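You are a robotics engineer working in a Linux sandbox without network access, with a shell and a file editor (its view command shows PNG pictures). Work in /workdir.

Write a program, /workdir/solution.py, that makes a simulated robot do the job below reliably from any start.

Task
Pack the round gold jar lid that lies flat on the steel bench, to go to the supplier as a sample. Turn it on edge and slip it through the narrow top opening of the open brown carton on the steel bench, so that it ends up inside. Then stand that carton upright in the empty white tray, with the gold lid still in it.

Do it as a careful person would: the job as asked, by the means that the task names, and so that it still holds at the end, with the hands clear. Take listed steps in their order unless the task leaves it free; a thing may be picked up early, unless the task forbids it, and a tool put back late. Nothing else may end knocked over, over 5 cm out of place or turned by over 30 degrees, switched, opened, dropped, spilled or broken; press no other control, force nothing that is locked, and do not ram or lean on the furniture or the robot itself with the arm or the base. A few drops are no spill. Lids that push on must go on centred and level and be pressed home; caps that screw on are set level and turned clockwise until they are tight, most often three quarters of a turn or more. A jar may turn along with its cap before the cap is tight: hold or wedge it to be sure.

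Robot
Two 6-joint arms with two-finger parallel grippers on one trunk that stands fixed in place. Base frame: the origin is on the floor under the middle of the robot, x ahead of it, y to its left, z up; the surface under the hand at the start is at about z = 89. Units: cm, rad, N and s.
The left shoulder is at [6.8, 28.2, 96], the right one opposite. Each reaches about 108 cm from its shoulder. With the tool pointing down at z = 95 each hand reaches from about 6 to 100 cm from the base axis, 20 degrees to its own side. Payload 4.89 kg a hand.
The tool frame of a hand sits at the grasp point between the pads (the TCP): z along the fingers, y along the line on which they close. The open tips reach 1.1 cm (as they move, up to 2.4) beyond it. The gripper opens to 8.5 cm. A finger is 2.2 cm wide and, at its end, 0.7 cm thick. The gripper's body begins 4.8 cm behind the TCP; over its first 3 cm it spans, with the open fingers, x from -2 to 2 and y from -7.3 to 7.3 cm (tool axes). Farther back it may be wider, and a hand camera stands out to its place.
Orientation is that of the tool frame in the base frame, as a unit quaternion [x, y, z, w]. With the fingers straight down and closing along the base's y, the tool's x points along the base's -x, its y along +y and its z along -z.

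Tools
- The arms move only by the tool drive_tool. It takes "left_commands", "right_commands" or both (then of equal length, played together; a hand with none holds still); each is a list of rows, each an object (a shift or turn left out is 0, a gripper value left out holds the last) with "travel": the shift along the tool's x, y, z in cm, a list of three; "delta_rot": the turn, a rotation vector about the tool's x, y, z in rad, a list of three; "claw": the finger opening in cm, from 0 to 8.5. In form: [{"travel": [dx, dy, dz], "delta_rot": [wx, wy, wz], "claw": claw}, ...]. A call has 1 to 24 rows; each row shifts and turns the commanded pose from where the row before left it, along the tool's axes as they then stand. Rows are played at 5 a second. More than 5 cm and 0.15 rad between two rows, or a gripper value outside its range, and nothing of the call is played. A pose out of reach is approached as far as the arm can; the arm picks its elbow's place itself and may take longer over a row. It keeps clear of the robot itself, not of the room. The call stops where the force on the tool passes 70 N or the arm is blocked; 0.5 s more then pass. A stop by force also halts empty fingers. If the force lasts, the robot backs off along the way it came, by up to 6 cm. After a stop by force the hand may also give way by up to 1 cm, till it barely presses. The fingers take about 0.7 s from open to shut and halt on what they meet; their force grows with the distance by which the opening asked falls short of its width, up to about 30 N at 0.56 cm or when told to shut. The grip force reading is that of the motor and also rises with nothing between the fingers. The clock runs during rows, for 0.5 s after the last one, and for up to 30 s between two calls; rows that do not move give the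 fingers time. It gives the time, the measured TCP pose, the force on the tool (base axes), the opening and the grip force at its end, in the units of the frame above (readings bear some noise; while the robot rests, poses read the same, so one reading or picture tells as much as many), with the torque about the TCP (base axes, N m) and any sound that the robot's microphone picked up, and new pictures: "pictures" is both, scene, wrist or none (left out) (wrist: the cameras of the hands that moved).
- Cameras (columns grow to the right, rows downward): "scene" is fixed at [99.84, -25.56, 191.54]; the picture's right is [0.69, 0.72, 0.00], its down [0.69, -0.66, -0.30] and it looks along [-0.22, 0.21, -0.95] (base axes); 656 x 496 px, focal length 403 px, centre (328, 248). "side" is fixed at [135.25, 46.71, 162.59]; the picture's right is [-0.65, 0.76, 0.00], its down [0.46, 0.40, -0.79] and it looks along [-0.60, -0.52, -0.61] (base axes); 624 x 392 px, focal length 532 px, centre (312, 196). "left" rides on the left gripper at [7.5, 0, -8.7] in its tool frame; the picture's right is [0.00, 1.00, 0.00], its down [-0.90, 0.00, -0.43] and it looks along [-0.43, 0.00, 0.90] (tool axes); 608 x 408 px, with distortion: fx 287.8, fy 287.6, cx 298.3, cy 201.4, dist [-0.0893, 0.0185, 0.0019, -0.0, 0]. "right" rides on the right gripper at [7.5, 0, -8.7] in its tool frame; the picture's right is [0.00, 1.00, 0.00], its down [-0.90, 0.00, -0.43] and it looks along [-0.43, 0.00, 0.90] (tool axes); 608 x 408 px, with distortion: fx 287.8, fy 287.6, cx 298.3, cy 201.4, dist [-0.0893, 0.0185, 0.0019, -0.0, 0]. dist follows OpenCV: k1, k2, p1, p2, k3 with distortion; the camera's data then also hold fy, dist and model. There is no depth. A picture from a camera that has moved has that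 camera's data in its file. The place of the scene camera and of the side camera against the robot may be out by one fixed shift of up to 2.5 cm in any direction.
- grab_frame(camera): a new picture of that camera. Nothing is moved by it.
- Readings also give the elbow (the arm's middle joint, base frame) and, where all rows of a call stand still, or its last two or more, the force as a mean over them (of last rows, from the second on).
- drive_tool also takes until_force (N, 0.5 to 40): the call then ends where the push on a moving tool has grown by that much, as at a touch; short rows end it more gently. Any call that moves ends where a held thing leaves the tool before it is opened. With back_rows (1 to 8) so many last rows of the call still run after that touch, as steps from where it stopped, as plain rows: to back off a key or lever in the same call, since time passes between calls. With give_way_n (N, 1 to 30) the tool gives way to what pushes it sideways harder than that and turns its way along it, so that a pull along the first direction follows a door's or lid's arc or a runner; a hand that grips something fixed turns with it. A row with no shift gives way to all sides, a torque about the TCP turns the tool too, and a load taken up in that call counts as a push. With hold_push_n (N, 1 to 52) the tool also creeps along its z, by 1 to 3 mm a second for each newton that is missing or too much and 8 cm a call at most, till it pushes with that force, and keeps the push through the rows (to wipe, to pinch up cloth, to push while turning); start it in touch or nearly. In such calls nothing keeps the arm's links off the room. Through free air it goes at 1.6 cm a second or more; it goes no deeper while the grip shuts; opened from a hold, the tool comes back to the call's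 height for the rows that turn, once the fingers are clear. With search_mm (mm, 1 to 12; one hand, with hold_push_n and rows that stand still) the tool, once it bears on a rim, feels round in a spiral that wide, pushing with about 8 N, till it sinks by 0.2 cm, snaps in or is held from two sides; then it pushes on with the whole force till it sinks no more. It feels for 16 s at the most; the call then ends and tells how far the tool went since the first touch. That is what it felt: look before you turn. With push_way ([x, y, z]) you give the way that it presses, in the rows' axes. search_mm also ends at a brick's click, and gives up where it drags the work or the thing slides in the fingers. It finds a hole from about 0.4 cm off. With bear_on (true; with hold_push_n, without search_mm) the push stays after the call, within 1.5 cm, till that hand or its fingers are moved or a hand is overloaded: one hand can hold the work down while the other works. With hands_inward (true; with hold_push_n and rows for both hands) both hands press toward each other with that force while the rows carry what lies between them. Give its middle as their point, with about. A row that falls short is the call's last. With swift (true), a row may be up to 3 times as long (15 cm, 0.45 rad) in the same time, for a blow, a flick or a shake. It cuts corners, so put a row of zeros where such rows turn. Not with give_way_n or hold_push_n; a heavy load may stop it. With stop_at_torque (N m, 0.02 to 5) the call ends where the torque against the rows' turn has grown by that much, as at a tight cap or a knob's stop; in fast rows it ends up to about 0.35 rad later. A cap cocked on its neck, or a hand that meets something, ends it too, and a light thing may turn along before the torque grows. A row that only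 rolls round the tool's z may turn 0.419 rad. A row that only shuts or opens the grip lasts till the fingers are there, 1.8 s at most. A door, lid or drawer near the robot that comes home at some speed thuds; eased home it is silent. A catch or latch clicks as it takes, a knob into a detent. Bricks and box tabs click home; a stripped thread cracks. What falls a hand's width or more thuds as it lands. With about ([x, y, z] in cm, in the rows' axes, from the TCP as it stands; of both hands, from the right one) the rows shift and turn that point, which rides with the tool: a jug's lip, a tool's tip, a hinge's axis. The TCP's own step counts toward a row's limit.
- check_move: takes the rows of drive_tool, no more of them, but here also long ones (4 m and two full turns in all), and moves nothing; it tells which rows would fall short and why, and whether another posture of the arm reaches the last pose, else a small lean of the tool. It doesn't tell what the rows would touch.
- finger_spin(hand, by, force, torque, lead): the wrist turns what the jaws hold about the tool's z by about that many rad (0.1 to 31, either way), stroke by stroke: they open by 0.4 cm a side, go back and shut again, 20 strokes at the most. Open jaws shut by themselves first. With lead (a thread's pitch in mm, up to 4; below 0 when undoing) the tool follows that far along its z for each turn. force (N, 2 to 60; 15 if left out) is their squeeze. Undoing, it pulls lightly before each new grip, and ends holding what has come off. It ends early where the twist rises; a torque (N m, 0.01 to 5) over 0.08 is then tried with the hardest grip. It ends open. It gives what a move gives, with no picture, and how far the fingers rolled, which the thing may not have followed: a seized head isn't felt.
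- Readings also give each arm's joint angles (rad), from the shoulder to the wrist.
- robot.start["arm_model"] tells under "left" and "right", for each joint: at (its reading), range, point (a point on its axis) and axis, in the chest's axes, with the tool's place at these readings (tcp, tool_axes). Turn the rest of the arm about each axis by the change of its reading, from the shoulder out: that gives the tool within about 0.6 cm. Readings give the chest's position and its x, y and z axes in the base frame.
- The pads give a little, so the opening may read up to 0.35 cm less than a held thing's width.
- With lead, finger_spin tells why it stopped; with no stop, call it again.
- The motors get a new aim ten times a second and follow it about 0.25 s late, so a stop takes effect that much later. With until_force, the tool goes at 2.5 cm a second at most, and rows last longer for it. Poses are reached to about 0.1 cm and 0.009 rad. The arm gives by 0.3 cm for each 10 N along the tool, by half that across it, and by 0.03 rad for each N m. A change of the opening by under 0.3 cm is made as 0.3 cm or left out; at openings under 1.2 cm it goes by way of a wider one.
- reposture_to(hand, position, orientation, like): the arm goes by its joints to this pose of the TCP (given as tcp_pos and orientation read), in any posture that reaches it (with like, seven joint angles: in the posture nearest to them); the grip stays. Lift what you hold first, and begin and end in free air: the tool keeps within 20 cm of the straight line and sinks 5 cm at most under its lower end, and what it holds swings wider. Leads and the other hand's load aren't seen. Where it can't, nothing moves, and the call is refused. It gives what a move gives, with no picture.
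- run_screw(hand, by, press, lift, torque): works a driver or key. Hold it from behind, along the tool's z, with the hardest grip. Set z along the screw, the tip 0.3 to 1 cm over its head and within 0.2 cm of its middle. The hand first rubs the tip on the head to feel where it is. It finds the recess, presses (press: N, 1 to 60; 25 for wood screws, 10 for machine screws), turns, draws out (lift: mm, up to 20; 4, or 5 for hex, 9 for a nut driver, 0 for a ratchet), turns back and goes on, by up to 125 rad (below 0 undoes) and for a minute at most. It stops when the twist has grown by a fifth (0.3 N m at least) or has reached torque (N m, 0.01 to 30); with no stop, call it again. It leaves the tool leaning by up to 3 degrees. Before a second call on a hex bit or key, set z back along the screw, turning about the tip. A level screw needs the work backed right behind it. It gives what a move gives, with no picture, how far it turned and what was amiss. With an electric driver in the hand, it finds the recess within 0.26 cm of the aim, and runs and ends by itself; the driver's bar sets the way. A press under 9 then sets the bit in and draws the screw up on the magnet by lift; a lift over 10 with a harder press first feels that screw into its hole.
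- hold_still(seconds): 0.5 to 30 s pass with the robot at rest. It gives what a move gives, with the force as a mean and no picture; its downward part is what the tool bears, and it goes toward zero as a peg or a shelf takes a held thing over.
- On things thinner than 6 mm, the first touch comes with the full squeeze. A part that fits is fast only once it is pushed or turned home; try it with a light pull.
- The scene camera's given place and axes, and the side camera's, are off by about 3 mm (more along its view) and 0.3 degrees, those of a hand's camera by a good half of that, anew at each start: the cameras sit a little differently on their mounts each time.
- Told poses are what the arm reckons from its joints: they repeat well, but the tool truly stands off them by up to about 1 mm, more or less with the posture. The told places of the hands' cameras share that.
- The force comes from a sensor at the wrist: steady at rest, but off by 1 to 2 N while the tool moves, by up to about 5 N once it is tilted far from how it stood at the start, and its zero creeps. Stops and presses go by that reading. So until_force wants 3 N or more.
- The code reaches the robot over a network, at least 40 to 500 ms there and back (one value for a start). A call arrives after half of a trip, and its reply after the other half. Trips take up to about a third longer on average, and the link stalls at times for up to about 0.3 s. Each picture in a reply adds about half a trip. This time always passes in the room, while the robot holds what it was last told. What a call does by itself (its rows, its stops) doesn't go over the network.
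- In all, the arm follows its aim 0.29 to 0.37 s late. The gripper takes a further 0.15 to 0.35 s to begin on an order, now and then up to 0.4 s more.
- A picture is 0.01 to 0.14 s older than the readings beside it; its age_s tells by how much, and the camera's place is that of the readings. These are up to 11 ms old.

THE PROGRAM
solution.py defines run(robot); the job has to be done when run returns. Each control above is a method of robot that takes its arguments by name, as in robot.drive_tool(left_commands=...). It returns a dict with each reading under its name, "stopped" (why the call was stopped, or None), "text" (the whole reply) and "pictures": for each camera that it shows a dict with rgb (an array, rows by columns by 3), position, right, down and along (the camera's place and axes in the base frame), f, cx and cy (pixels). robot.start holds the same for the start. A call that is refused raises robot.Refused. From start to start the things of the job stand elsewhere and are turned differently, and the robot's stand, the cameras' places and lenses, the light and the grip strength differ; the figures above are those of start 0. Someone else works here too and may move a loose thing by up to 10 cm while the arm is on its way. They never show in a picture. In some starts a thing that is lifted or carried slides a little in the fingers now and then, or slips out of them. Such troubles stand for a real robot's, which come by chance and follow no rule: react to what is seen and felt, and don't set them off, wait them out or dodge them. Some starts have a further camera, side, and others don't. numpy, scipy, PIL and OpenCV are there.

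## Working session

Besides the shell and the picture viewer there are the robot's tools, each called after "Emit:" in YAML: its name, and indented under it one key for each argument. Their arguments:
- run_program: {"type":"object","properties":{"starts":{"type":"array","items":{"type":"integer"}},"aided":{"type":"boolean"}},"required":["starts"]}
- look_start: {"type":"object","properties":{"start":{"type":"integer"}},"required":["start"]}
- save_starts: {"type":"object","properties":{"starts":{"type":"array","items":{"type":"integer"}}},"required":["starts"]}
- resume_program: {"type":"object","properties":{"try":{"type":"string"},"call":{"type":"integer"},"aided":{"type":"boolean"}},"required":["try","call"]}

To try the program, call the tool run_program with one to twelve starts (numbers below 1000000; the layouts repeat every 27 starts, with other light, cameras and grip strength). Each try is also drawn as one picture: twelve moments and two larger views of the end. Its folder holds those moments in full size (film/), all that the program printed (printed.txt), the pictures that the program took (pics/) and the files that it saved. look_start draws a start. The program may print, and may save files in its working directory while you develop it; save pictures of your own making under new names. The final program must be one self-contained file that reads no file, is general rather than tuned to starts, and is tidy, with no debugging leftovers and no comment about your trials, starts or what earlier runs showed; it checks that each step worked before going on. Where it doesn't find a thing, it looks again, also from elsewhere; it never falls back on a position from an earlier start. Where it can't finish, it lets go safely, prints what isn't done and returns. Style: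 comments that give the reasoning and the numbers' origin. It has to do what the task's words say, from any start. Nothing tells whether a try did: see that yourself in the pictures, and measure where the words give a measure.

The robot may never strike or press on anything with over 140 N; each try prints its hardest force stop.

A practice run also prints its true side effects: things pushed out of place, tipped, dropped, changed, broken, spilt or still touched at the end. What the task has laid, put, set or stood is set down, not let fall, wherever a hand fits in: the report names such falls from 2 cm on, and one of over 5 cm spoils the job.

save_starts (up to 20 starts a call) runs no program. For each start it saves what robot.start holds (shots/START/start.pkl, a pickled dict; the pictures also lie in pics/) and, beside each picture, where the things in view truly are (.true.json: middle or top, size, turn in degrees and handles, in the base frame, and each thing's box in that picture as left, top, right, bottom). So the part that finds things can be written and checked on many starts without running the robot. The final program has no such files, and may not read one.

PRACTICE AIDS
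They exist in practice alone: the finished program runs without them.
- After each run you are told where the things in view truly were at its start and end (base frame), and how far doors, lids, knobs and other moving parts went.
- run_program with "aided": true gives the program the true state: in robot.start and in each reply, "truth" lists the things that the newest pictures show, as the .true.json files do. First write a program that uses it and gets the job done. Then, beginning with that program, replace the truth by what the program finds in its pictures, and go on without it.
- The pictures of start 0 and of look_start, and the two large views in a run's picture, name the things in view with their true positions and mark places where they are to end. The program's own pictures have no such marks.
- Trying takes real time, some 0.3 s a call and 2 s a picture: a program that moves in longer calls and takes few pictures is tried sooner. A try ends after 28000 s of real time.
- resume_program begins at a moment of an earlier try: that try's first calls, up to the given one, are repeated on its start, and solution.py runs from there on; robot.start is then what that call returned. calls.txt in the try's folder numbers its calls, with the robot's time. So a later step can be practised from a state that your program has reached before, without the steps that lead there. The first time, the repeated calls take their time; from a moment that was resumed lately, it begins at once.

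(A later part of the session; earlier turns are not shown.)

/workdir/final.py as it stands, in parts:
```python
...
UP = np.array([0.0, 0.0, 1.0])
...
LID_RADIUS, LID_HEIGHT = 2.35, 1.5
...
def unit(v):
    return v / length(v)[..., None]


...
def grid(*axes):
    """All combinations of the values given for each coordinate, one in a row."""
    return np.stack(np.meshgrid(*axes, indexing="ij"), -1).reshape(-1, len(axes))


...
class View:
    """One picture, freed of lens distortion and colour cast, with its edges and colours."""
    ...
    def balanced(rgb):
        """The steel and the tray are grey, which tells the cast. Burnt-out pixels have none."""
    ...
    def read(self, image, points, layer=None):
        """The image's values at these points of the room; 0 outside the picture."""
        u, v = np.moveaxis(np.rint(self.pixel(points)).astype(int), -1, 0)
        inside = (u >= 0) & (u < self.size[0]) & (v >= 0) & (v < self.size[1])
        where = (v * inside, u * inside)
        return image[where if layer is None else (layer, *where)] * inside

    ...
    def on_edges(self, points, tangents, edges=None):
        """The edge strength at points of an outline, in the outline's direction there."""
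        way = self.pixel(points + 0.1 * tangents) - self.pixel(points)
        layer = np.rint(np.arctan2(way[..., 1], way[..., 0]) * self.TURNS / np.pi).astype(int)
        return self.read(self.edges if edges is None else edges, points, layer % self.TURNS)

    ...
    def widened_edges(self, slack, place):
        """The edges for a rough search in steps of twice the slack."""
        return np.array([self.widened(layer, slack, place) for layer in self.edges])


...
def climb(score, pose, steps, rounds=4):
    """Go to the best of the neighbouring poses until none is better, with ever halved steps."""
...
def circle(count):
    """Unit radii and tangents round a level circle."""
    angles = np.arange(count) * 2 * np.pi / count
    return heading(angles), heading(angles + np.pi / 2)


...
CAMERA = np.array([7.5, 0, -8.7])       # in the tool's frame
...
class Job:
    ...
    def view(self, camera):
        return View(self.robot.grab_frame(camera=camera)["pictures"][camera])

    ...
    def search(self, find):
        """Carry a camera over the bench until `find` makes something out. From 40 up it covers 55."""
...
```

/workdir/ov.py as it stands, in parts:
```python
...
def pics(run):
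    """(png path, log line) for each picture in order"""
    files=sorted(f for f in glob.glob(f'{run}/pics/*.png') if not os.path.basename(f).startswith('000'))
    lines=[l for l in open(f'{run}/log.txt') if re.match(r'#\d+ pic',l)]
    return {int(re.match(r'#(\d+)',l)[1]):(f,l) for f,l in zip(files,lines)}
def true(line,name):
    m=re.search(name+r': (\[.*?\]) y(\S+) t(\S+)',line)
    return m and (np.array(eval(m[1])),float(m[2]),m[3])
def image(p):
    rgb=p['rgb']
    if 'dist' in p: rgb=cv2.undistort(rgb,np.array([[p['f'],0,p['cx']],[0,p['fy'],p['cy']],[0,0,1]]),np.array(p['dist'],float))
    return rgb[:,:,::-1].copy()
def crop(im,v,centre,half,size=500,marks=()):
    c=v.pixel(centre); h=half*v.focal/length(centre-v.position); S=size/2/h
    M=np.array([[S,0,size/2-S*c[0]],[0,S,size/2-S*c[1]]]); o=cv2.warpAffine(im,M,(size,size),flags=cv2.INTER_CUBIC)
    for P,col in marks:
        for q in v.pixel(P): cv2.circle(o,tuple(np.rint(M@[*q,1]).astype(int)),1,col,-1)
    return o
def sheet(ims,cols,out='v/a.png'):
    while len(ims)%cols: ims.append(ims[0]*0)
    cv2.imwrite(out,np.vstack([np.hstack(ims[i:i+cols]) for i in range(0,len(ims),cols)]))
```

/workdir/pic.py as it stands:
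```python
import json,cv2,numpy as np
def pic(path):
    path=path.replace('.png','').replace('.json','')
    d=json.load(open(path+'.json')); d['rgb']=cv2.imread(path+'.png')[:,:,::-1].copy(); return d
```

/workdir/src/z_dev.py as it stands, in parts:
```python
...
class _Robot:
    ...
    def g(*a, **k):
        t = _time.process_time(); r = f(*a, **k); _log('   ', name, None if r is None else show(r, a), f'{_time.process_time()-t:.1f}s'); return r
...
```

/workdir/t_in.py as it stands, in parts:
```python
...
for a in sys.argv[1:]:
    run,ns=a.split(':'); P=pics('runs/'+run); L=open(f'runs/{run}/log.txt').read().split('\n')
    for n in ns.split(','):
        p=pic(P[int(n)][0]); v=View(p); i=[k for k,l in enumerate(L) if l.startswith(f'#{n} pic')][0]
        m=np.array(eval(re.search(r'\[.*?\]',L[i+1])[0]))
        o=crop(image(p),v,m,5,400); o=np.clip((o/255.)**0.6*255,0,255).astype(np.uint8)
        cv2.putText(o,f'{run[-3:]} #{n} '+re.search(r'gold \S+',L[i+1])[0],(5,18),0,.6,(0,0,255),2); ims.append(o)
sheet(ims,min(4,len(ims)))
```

View /workdir/v/a.png

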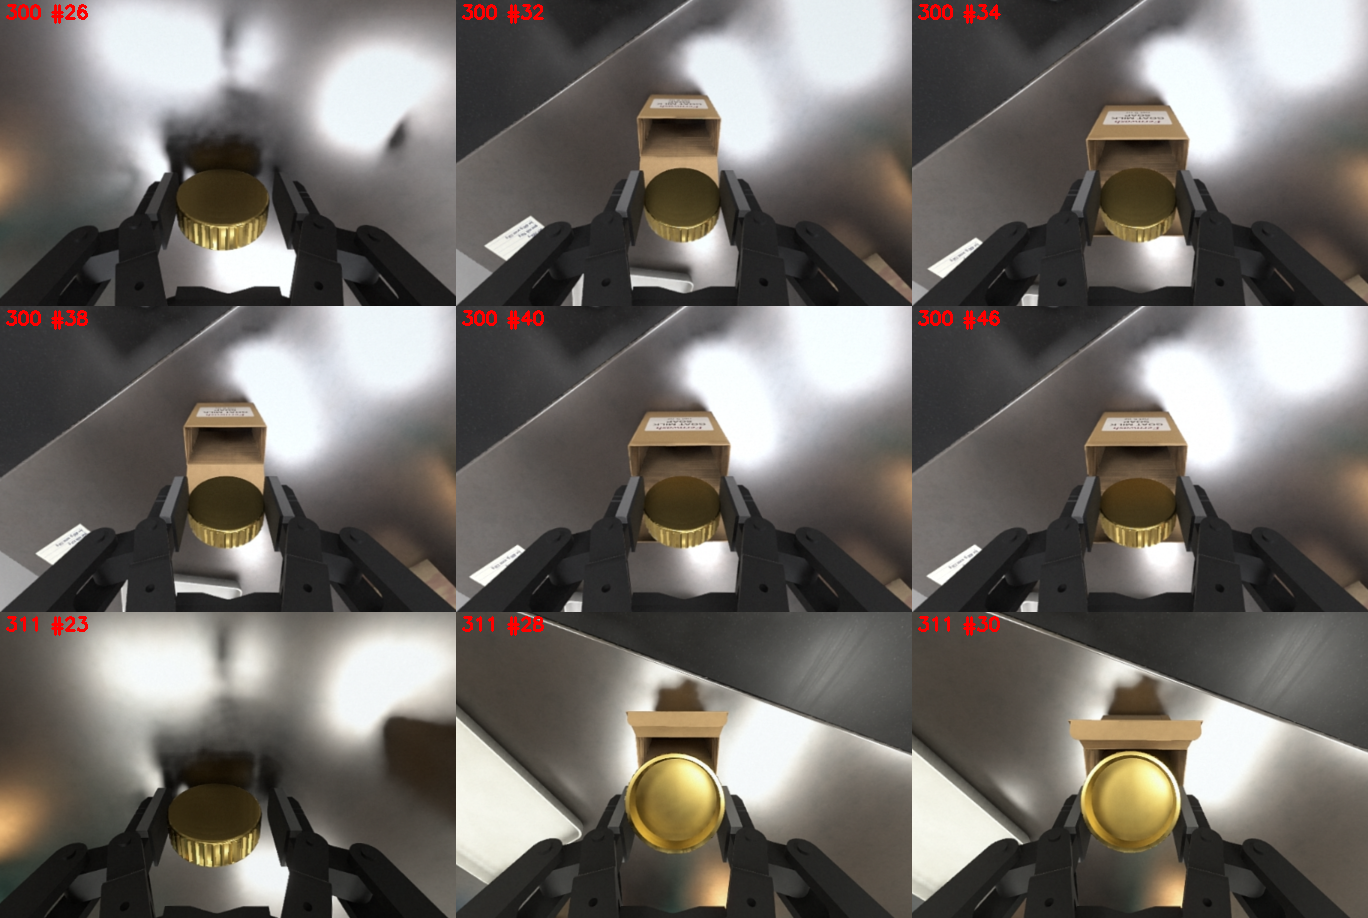

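```bash
cd /workdir && grep -h "^#35 \|^#41 \|^#47 " runs/018_start300/log.txt | cut -c1-400; cat > t_held.py <<'E'
from ov import *
import time
from multiprocessing import Pool
def lid_edges(axis, eye):
    """outline about the middle: near face, and far edge where it shows"""
    axis = axis*np.sign(axis@eye)
    y=np.array([0,1.,0]); frame=np.array([y,np.cross(axis,y),axis])
    radii,tangents=(a@frame for a in circle(40))
    far=radii@unit(eye)>0.35
    return np.vstack([radii*2.3+0.72*axis, radii[far]*LID_RADIUS-0.72*axis]), np.vstack([tangents,tangents[far]])
def find_held(view, place, axes):
    eye=(view.position-place)@axes
    wide=view.widened_edges(0.08,place)
    mids=grid(np.arange(-2.4,2.5,0.16),[-0.15,0,0.15],np.arange(-1.6,3.3,0.16))
    def score(mids,tilt,edges=None):
        p,t=lid_edges(np.array([np.cos(tilt),0,np.sin(tilt)]),eye)
        return view.on_edges(place+(mids[:,None]+p)@axes.T,t@axes.T,edges).mean(1)
    rough=[]
    for tilt in np.radians(np.arange(-90,90,5)):
        s=score(mids,tilt,wide); rough.append((s.max(),np.append(mids[s.argmax()],tilt)))
    rough.sort(key=lambda r:-r[0])
    out=[]
    for _,p in rough[:4]:
        def sc(ps):
            o=np.zeros(len(ps))
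            for t in np.unique(ps[:,3]): o[ps[:,3]==t]=score(ps[ps[:,3]==t,:3],t)
            return o
        out.append(climb(sc,p,(.08,.08,.08,.04),3))
    return max(out,key=lambda r:r[1])
def tool(p):
    d,a,r=(np.array(p[k]) for k in ('down','along','right'))
    c,s=0.9027,0.4302
    axes=np.array([-c*d-s*a,r,-s*d+c*a]).T
    return np.array(p['position'])-axes@CAMERA,axes
def cases(pat):
    for run in sorted(glob.glob('runs/'+pat)):
        if not os.path.exists(run+'/log.txt'): continue
        P=pics(run); held=False; edge=False; hand=None
        for l in open(run+'/log.txt'):
            if 'find_lid_on_edge [' in l: edge=True
            m=re.match(r'#\d+ t\S+ (\w+) .* o(\S+) g(\S+)',l)
            if m:
                h=abs(float(m[2])-4.7)<.3 and float(m[3])>5
                if held and not h: edge=False
                held=h; hand=m[1]
            m=re.match(r'#(\d+) pic (\w+)',l)
            if m and held and edge and m[2]==hand and int(m[1]) in P: yield run,int(m[1]),P[int(m[1])][0],l
def one(c):
    run,n,f,l=c; p=pic(f); v=View(p); place,axes=tool(p); t=time.time(); q,fit=find_held(v,place,axes)
    tr=true(l,'lid'); s=''
    pitch=np.degrees(np.arctan2(axes[:,2]@np.cross(UP,axes[:,1]),-axes[2,2]))
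    if tr: s=f'true {np.round((tr[0]-place)@axes,2)} t{tr[2]}'
    return f'{run[5:]} #{n} pitch {pitch:.0f} mid {np.round(q[:3],2)} tilt {np.degrees(q[3]):.0f} fit {fit:.2f} {s} {time.time()-t:.1f}s'
if __name__=='__main__':
    with Pool(8) as pool:
        for r in pool.imap(one,list(cases(sys.argv[1]))): print(r)
E
nproc; OMP_NUM_THREADS=1 python3 t_held.py '018*'
```

```text
#35 t59.6 left n6 p[62.08, 6.11, 101.83] o4.67 g25.7 F[-0.4, -0.2, 0.7] q3 1.388 q6 -0.188  stopped in row 6 (left hand): the force on the tool changed by as much as was asked; the commanded pose now lies on the row's line, as far along as the tool got 
#41 t65.9 left n7 p[62.1, 6.14, 102.37] o4.67 g25.9 F[-0.2, 0.1, 1.0] q3 1.379 q6 -0.199  stopped in row 7 (left hand): the force on the tool changed by as much as was asked; the commanded pose now lies on the row's line, as far along as the tool got 
#47 t71.5 left n6 p[62.08, 6.21, 103.22] o4.67 g26.1 F[-0.4, 0.2, 0.0] q3 1.356 q6 -0.188  stopped in row 4 (left hand): the force on the tool changed by as much as was asked; the commanded pose now lies on the row's line, as far along as the tool got 
2
018_start300 #32 pitch -0 mid [-1.18  0.09  2.22] tilt -12 fit 0.61  5.2s
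018_start300 #34 pitch 0 mid [2.32 0.17 1.94] tilt 22 fit 0.67  5.2s
018_start300 #38 pitch -0 mid [-1.22  0.05  2.18] tilt -7 fit 0.61  4.1s
018_start300 #40 pitch 0 mid [ 2.26 -0.11  2.1 ] tilt 23 fit 0.68  5.5s
018_start300 #44 pitch -0 mid [-1.2   0.05  2.12] tilt -3 fit 0.60  6.2s
018_start300 #46 pitch 0 mid [ 2.46 -0.07  1.6 ] tilt 23 fit 0.70  5.8s
018_start300 #189 pitch 0 mid [0.1  0.1  0.18] tilt 1 fit 0.53  5.7s
018_start300 #191 pitch -0 mid [ 2.44 -0.09  1.74] tilt 22 fit 0.70  5.8s
018_start300 #193 pitch -0 mid [2.   0.   3.22] tilt 22 fit 0.59  5.6s
018_start301 #30 pitch -25 mid [0.1  0.08 0.34] tilt -68 fit 0.55  5.5s
018_start301 #32 pitch -26 mid [2.48 0.02 2.92] tilt 20 fit 0.60  5.5s
018_start301 #34 pitch -25 mid [2.06 0.21 0.48] tilt 27 fit 0.75  5.7s
018_start302 #29 pitch 0 mid [-0.08  0.13  0.1 ] tilt -2 fit 0.59  5.9s
018_start302 #31 pitch -0 mid [2.24 0.15 2.48] tilt 22 fit 0.59  5.4s
018_start302 #33 pitch 0 mid [-2.22  0.   -1.4 ] tilt 57 fit 0.64  5.6s
018_start303 #32 pitch -0 mid [0.02 0.   0.42] tilt -4 fit 0.53  5.8s
018_start303 #34 pitch -0 mid [2.52 0.08 3.2 ] tilt 19 fit 0.52  6.1s
018_start303 #36 pitch -0 mid [ 0.72 -0.51  3.36] tilt 27 fit 0.57  6.5s
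018_start304 #29 pitch -0 mid [ 0.38 -0.04 -0.52] tilt 0 fit 0.54  5.9s
018_start304 #31 pitch -0 mid [2.02 0.01 2.88] tilt 22 fit 0.64  6.5s
018_start304 #33 pitch 0 mid [1.92 0.11 3.16] tilt 22 fit 0.59  6.2s
018_start305 #29 pitch 0 mid [0.52 0.11 3.34] tilt 27 fit 0.56  6.0s
018_start305 #31 pitch -0 mid [2.34 0.27 2.14] tilt 22 fit 0.59  6.8s
018_start305 #33 pitch 0 mid [0.76 0.23 3.4 ] tilt 26 fit 0.60  3.4s
018_start306 #31 pitch -0 mid [0.56 0.07 3.16] tilt 27 fit 0.59  6.2s
018_start306 #33 pitch 0 mid [1.98 0.16 3.06] tilt 22 fit 0.52  5.5s
018_start306 #35 pitch 0 mid [ 0.82 -0.23  3.28] tilt 26 fit 0.55  6.3s
018_start307 #29 pitch 0 mid [0.38 0.21 3.02] tilt 28 fit 0.63  4.3s
018_start307 #31 pitch -1 mid [1.92 0.34 3.34] tilt 22 fit 0.60  5.0s
018_start307 #33 pitch 0 mid [0.82 0.05 3.34] tilt 26 fit 0.60  4.6s
018_start308 #30 pitch -25 mid [ 0.16 -0.17  0.52] tilt -28 fit 0.60  5.5s
018_start308 #32 pitch -25 mid [ 0.2  -0.17  0.5 ] tilt -28 fit 0.61  5.2s
018_start308 #34 pitch -25 mid [1.92 0.17 1.18] tilt 26 fit 0.77  6.8s
018_start309 #29 pitch -0 mid [-0.06 -0.07  0.4 ] tilt -0 fit 0.46  6.0s
018_start309 #31 pitch -0 mid [2.12 0.33 2.96] tilt 22 fit 0.55  5.7s
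018_start309 #33 pitch -0 mid [ 1.02 -0.02  3.06] tilt 26 fit 0.59  6.8s
018_start310 #57 pitch -0 mid [-0.02  0.06  0.32] tilt -0 fit 0.56  7.1s
018_start310 #59 pitch 0 mid [ 2.38 -0.21  1.9 ] tilt 22 fit 0.58  3.9s
018_start310 #61 pitch 0 mid [2.5  0.17 3.34] tilt 19 fit 0.73  5.5s
018_start311 #28 pitch 0 mid [ 0.64 -0.25  0.86] tilt -47 fit 0.72  6.1s
018_start311 #30 pitch -0 mid [ 1.32 -0.23  0.12] tilt -38 fit 0.71  5.6s
018_start311 #32 pitch 0 mid [ 1.34 -0.25  0.1 ] tilt -37 fit 0.74  4.4s
018_start311 #35 pitch -0 mid [ 1.26 -0.25  0.06] tilt -39 fit 0.73  6.0s
018_start311 #37 pitch 0 mid [ 1.38 -0.23 -0.04] tilt -36 fit 0.73  5.4s
018_start311 #39 pitch 0 mid [ 1.52 -0.25  0.1 ] tilt -51 fit 0.79  4.6s
018_start311 #42 pitch -0 mid [ 1.04 -0.27  0.84] tilt -56 fit 0.79  5.3s
018_start311 #45 pitch -0 mid [ 1.04 -0.27  0.86] tilt -58 fit 0.80  5.2s
018_start311 #49 pitch -0 mid [ 1.06 -0.27  0.84] tilt -58 fit 0.79  6.0s
018_start311 #86 pitch 0 mid [ 0.24 -0.25  3.3 ] tilt 28 fit 0.61  3.2s
018_start311 #88 pitch -0 mid [2.08 0.15 2.9 ] tilt 22 fit 0.68  6.3s
018_start311 #90 pitch -0 mid [ 0.64 -0.11  2.96] tilt 27 fit 0.62  6.3s
018_start311 #93 pitch 0 mid [ 0.32 -0.19  0.1 ] tilt -2 fit 0.55  2.1s
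018_start311 #95 pitch 0 mid [ 0.64 -0.13  3.04] tilt 27 fit 0.63  6.4s
018_start311 #97 pitch -0 mid [1.94 0.33 3.02] tilt 22 fit 0.68  5.9s
018_start311 #99 pitch -0 mid [ 0.64 -0.09  3.04] tilt 27 fit 0.63  2.8s
018_start311 #102 pitch 0 mid [ 0.2  -0.11  0.28] tilt -3 fit 0.55  3.9s
018_start311 #104 pitch 0 mid [ 0.58 -0.07  3.1 ] tilt 28 fit 0.61  2.5s
018_start311 #106 pitch -0 mid [1.98 0.25 2.98] tilt 22 fit 0.66  2.9s
018_start311 #108 pitch -0 mid [0.6  0.04 3.24] tilt 27 fit 0.60  3.9s
018_start311 #171 pitch -25 mid [ 0.44 -0.23  0.12] tilt -29 fit 0.48  2.6s
018_start311 #173 pitch -25 mid [ 0.6  -0.23 -0.14] tilt -23 fit 0.49  2.8s
018_start311 #175 pitch -25 mid [ 0.6  -0.23 -0.14] tilt -23 fit 0.50  4.4s
018_start311 #177 pitch -25 mid [ 0.4  -0.23  0.12] tilt -29 fit 0.48  3.8s
018_start311 #179 pitch -25 mid [ 0.62 -0.23 -0.16] tilt -23 fit 0.50  3.8s
018_start311 #183 pitch -25 mid [ 0.6  -0.21 -0.46] tilt -29 fit 0.61  3.3s
018_start311 #185 pitch -25 mid [ 0.6  -0.21 -0.46] tilt -29 fit 0.64  3.2s
018_start311 #187 pitch -25 mid [ 0.62 -0.21 -0.48] tilt -29 fit 0.63  2.4s
```

```bash
cd /workdir && cat > t_held2.py <<'E'
from t_held import *
C=list(cases('018*'))+list(cases('01[5-7]*')); print(len(C))
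import random; random.seed(int(sys.argv[1])); C=random.sample(C,21)
ims=[]
for run,n,f,l in C:
    p=pic(f); v=View(p); im=image(p)
    rgb=View.balanced(cv2.GaussianBlur(im[:,:,::-1].astype(np.float32),(0,0),.7)); h,s,b=np.moveaxis(cv2.cvtColor(rgb/255,cv2.COLOR_RGB2HSV),-1,0)
    m=np.zeros_like(im); m[...,1]=np.clip(v.gold*1200,0,255); m[...,2]=np.clip((s-.45)*800,0,255)*(b>.1)
    o=np.hstack([cv2.resize(a[170:350,205:395],(220,200)) for a in (im,m)]); cv2.putText(o,f'{run[-3:]} #{n}',(5,18),0,.5,(0,0,255),1); ims.append(o)
sheet(ims,3)
E
python3 t_held2.py 1
```

```text
101
```

View /workdir/v/a.png

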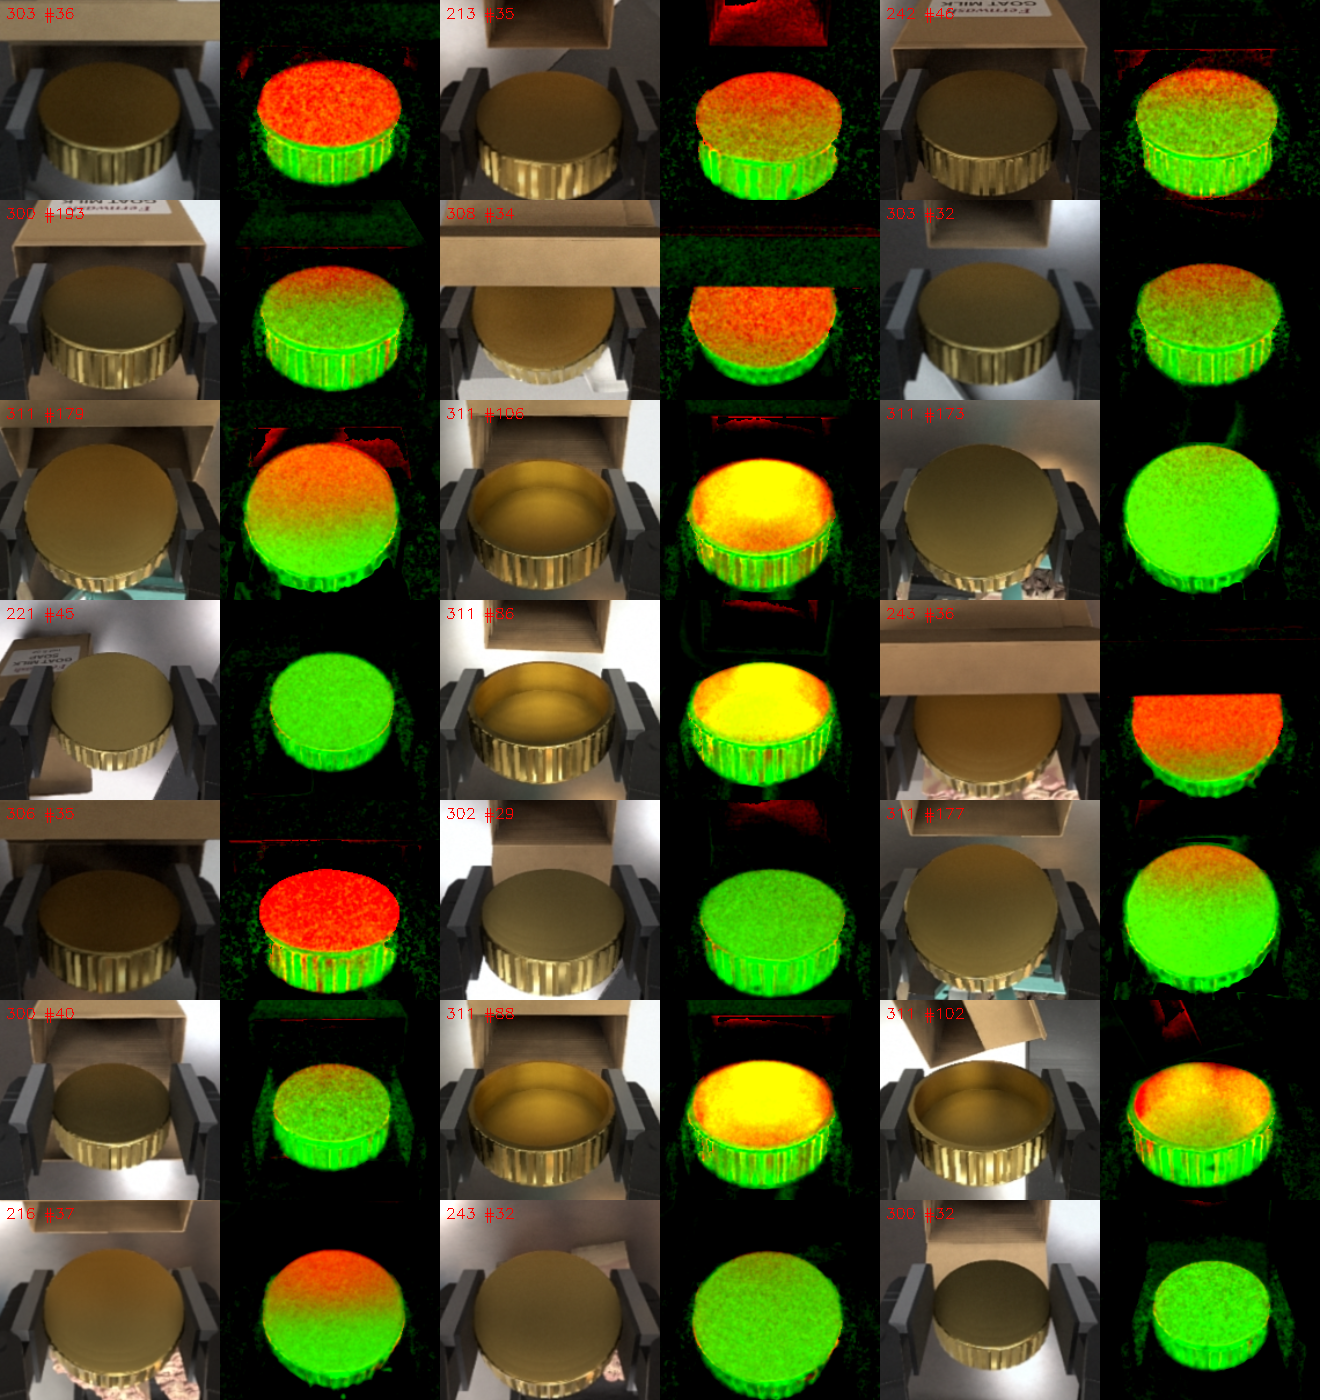

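```bash
cd /workdir && ls *.py && cat > t_held2.py <<'E'
from t_held import *
C=list(cases('018*'))+list(cases('01[5-7]*')); print(len(C))
import random; random.seed(int(sys.argv[1])); C=random.sample(C,15)
def lg(im):
    rgb=View.balanced(cv2.GaussianBlur(im[:,:,::-1].astype(np.float32),(0,0),.7)); r,g,b=np.moveaxis(np.log(rgb+10),-1,0)
    return g-b-1.35*np.abs(r-g)
ims=[]
def mask(G):
    m=np.zeros(G.shape+(3,),np.uint8); m[...,1]=np.clip(G*500,0,255); m[...,2]=(G>.18)*255; return m
for run,n,f,l in C:
    p=pic(f); im=image(p); m=mask(lg(im))
    o=np.hstack([cv2.resize(a[170:350,205:395],(220,200)) for a in (im,m)]); cv2.putText(o,f'{run[-3:]} #{n}',(5,18),0,.5,(0,0,255),1); ims.append(o)
for run,n in [('018_start308',8),('018_start308',38),('018_start308',53),('018_start305',8),('018_start305',37),('018_start305',72)]:
    P=pics('runs/'+run); L=open(f'runs/{run}/log.txt').read().split('\n')
    p=pic(P[n][0]); v=View(p); i=[k for k,l in enumerate(L) if l.startswith(f'#{n} pic')][0]
    m=np.array(eval(re.search(r'\[.*?\]',L[i+1])[0])); im=image(p)
    o=np.hstack([cv2.resize(crop(a,v,m,5,220),(220,200)) for a in (im,mask(lg(im)))]); cv2.putText(o,f'{run[-3:]} #{n}',(5,18),0,.5,(0,0,255),1); ims.append(o)
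sheet(ims,3)
E
python3 t_held2.py 1
```

```text
base.py
carve.py
carve2.py
cut3.py
cut4.py
cut5.py
data.py
exp1.py
exp2.py
exp3.py
final.py
kin.py
lib.py
m.py
mont.py
ov.py
pic.py
sag.py
shw.py
sm.py
solution.py
t1.py
t10.py
t11.py
t12.py
t13.py
t14.py
t15.py
t16.py
t17.py
t18.py
t2.py
t3.py
t4.py
t5.py
t6.py
t7.py
t8.py
t9.py
t_cov.py
t_held.py
t_held2.py
t_ik.py
t_in.py
t_plan.py
t_plan2.py
t_see.py
t_stand.py
tab.py
101
```

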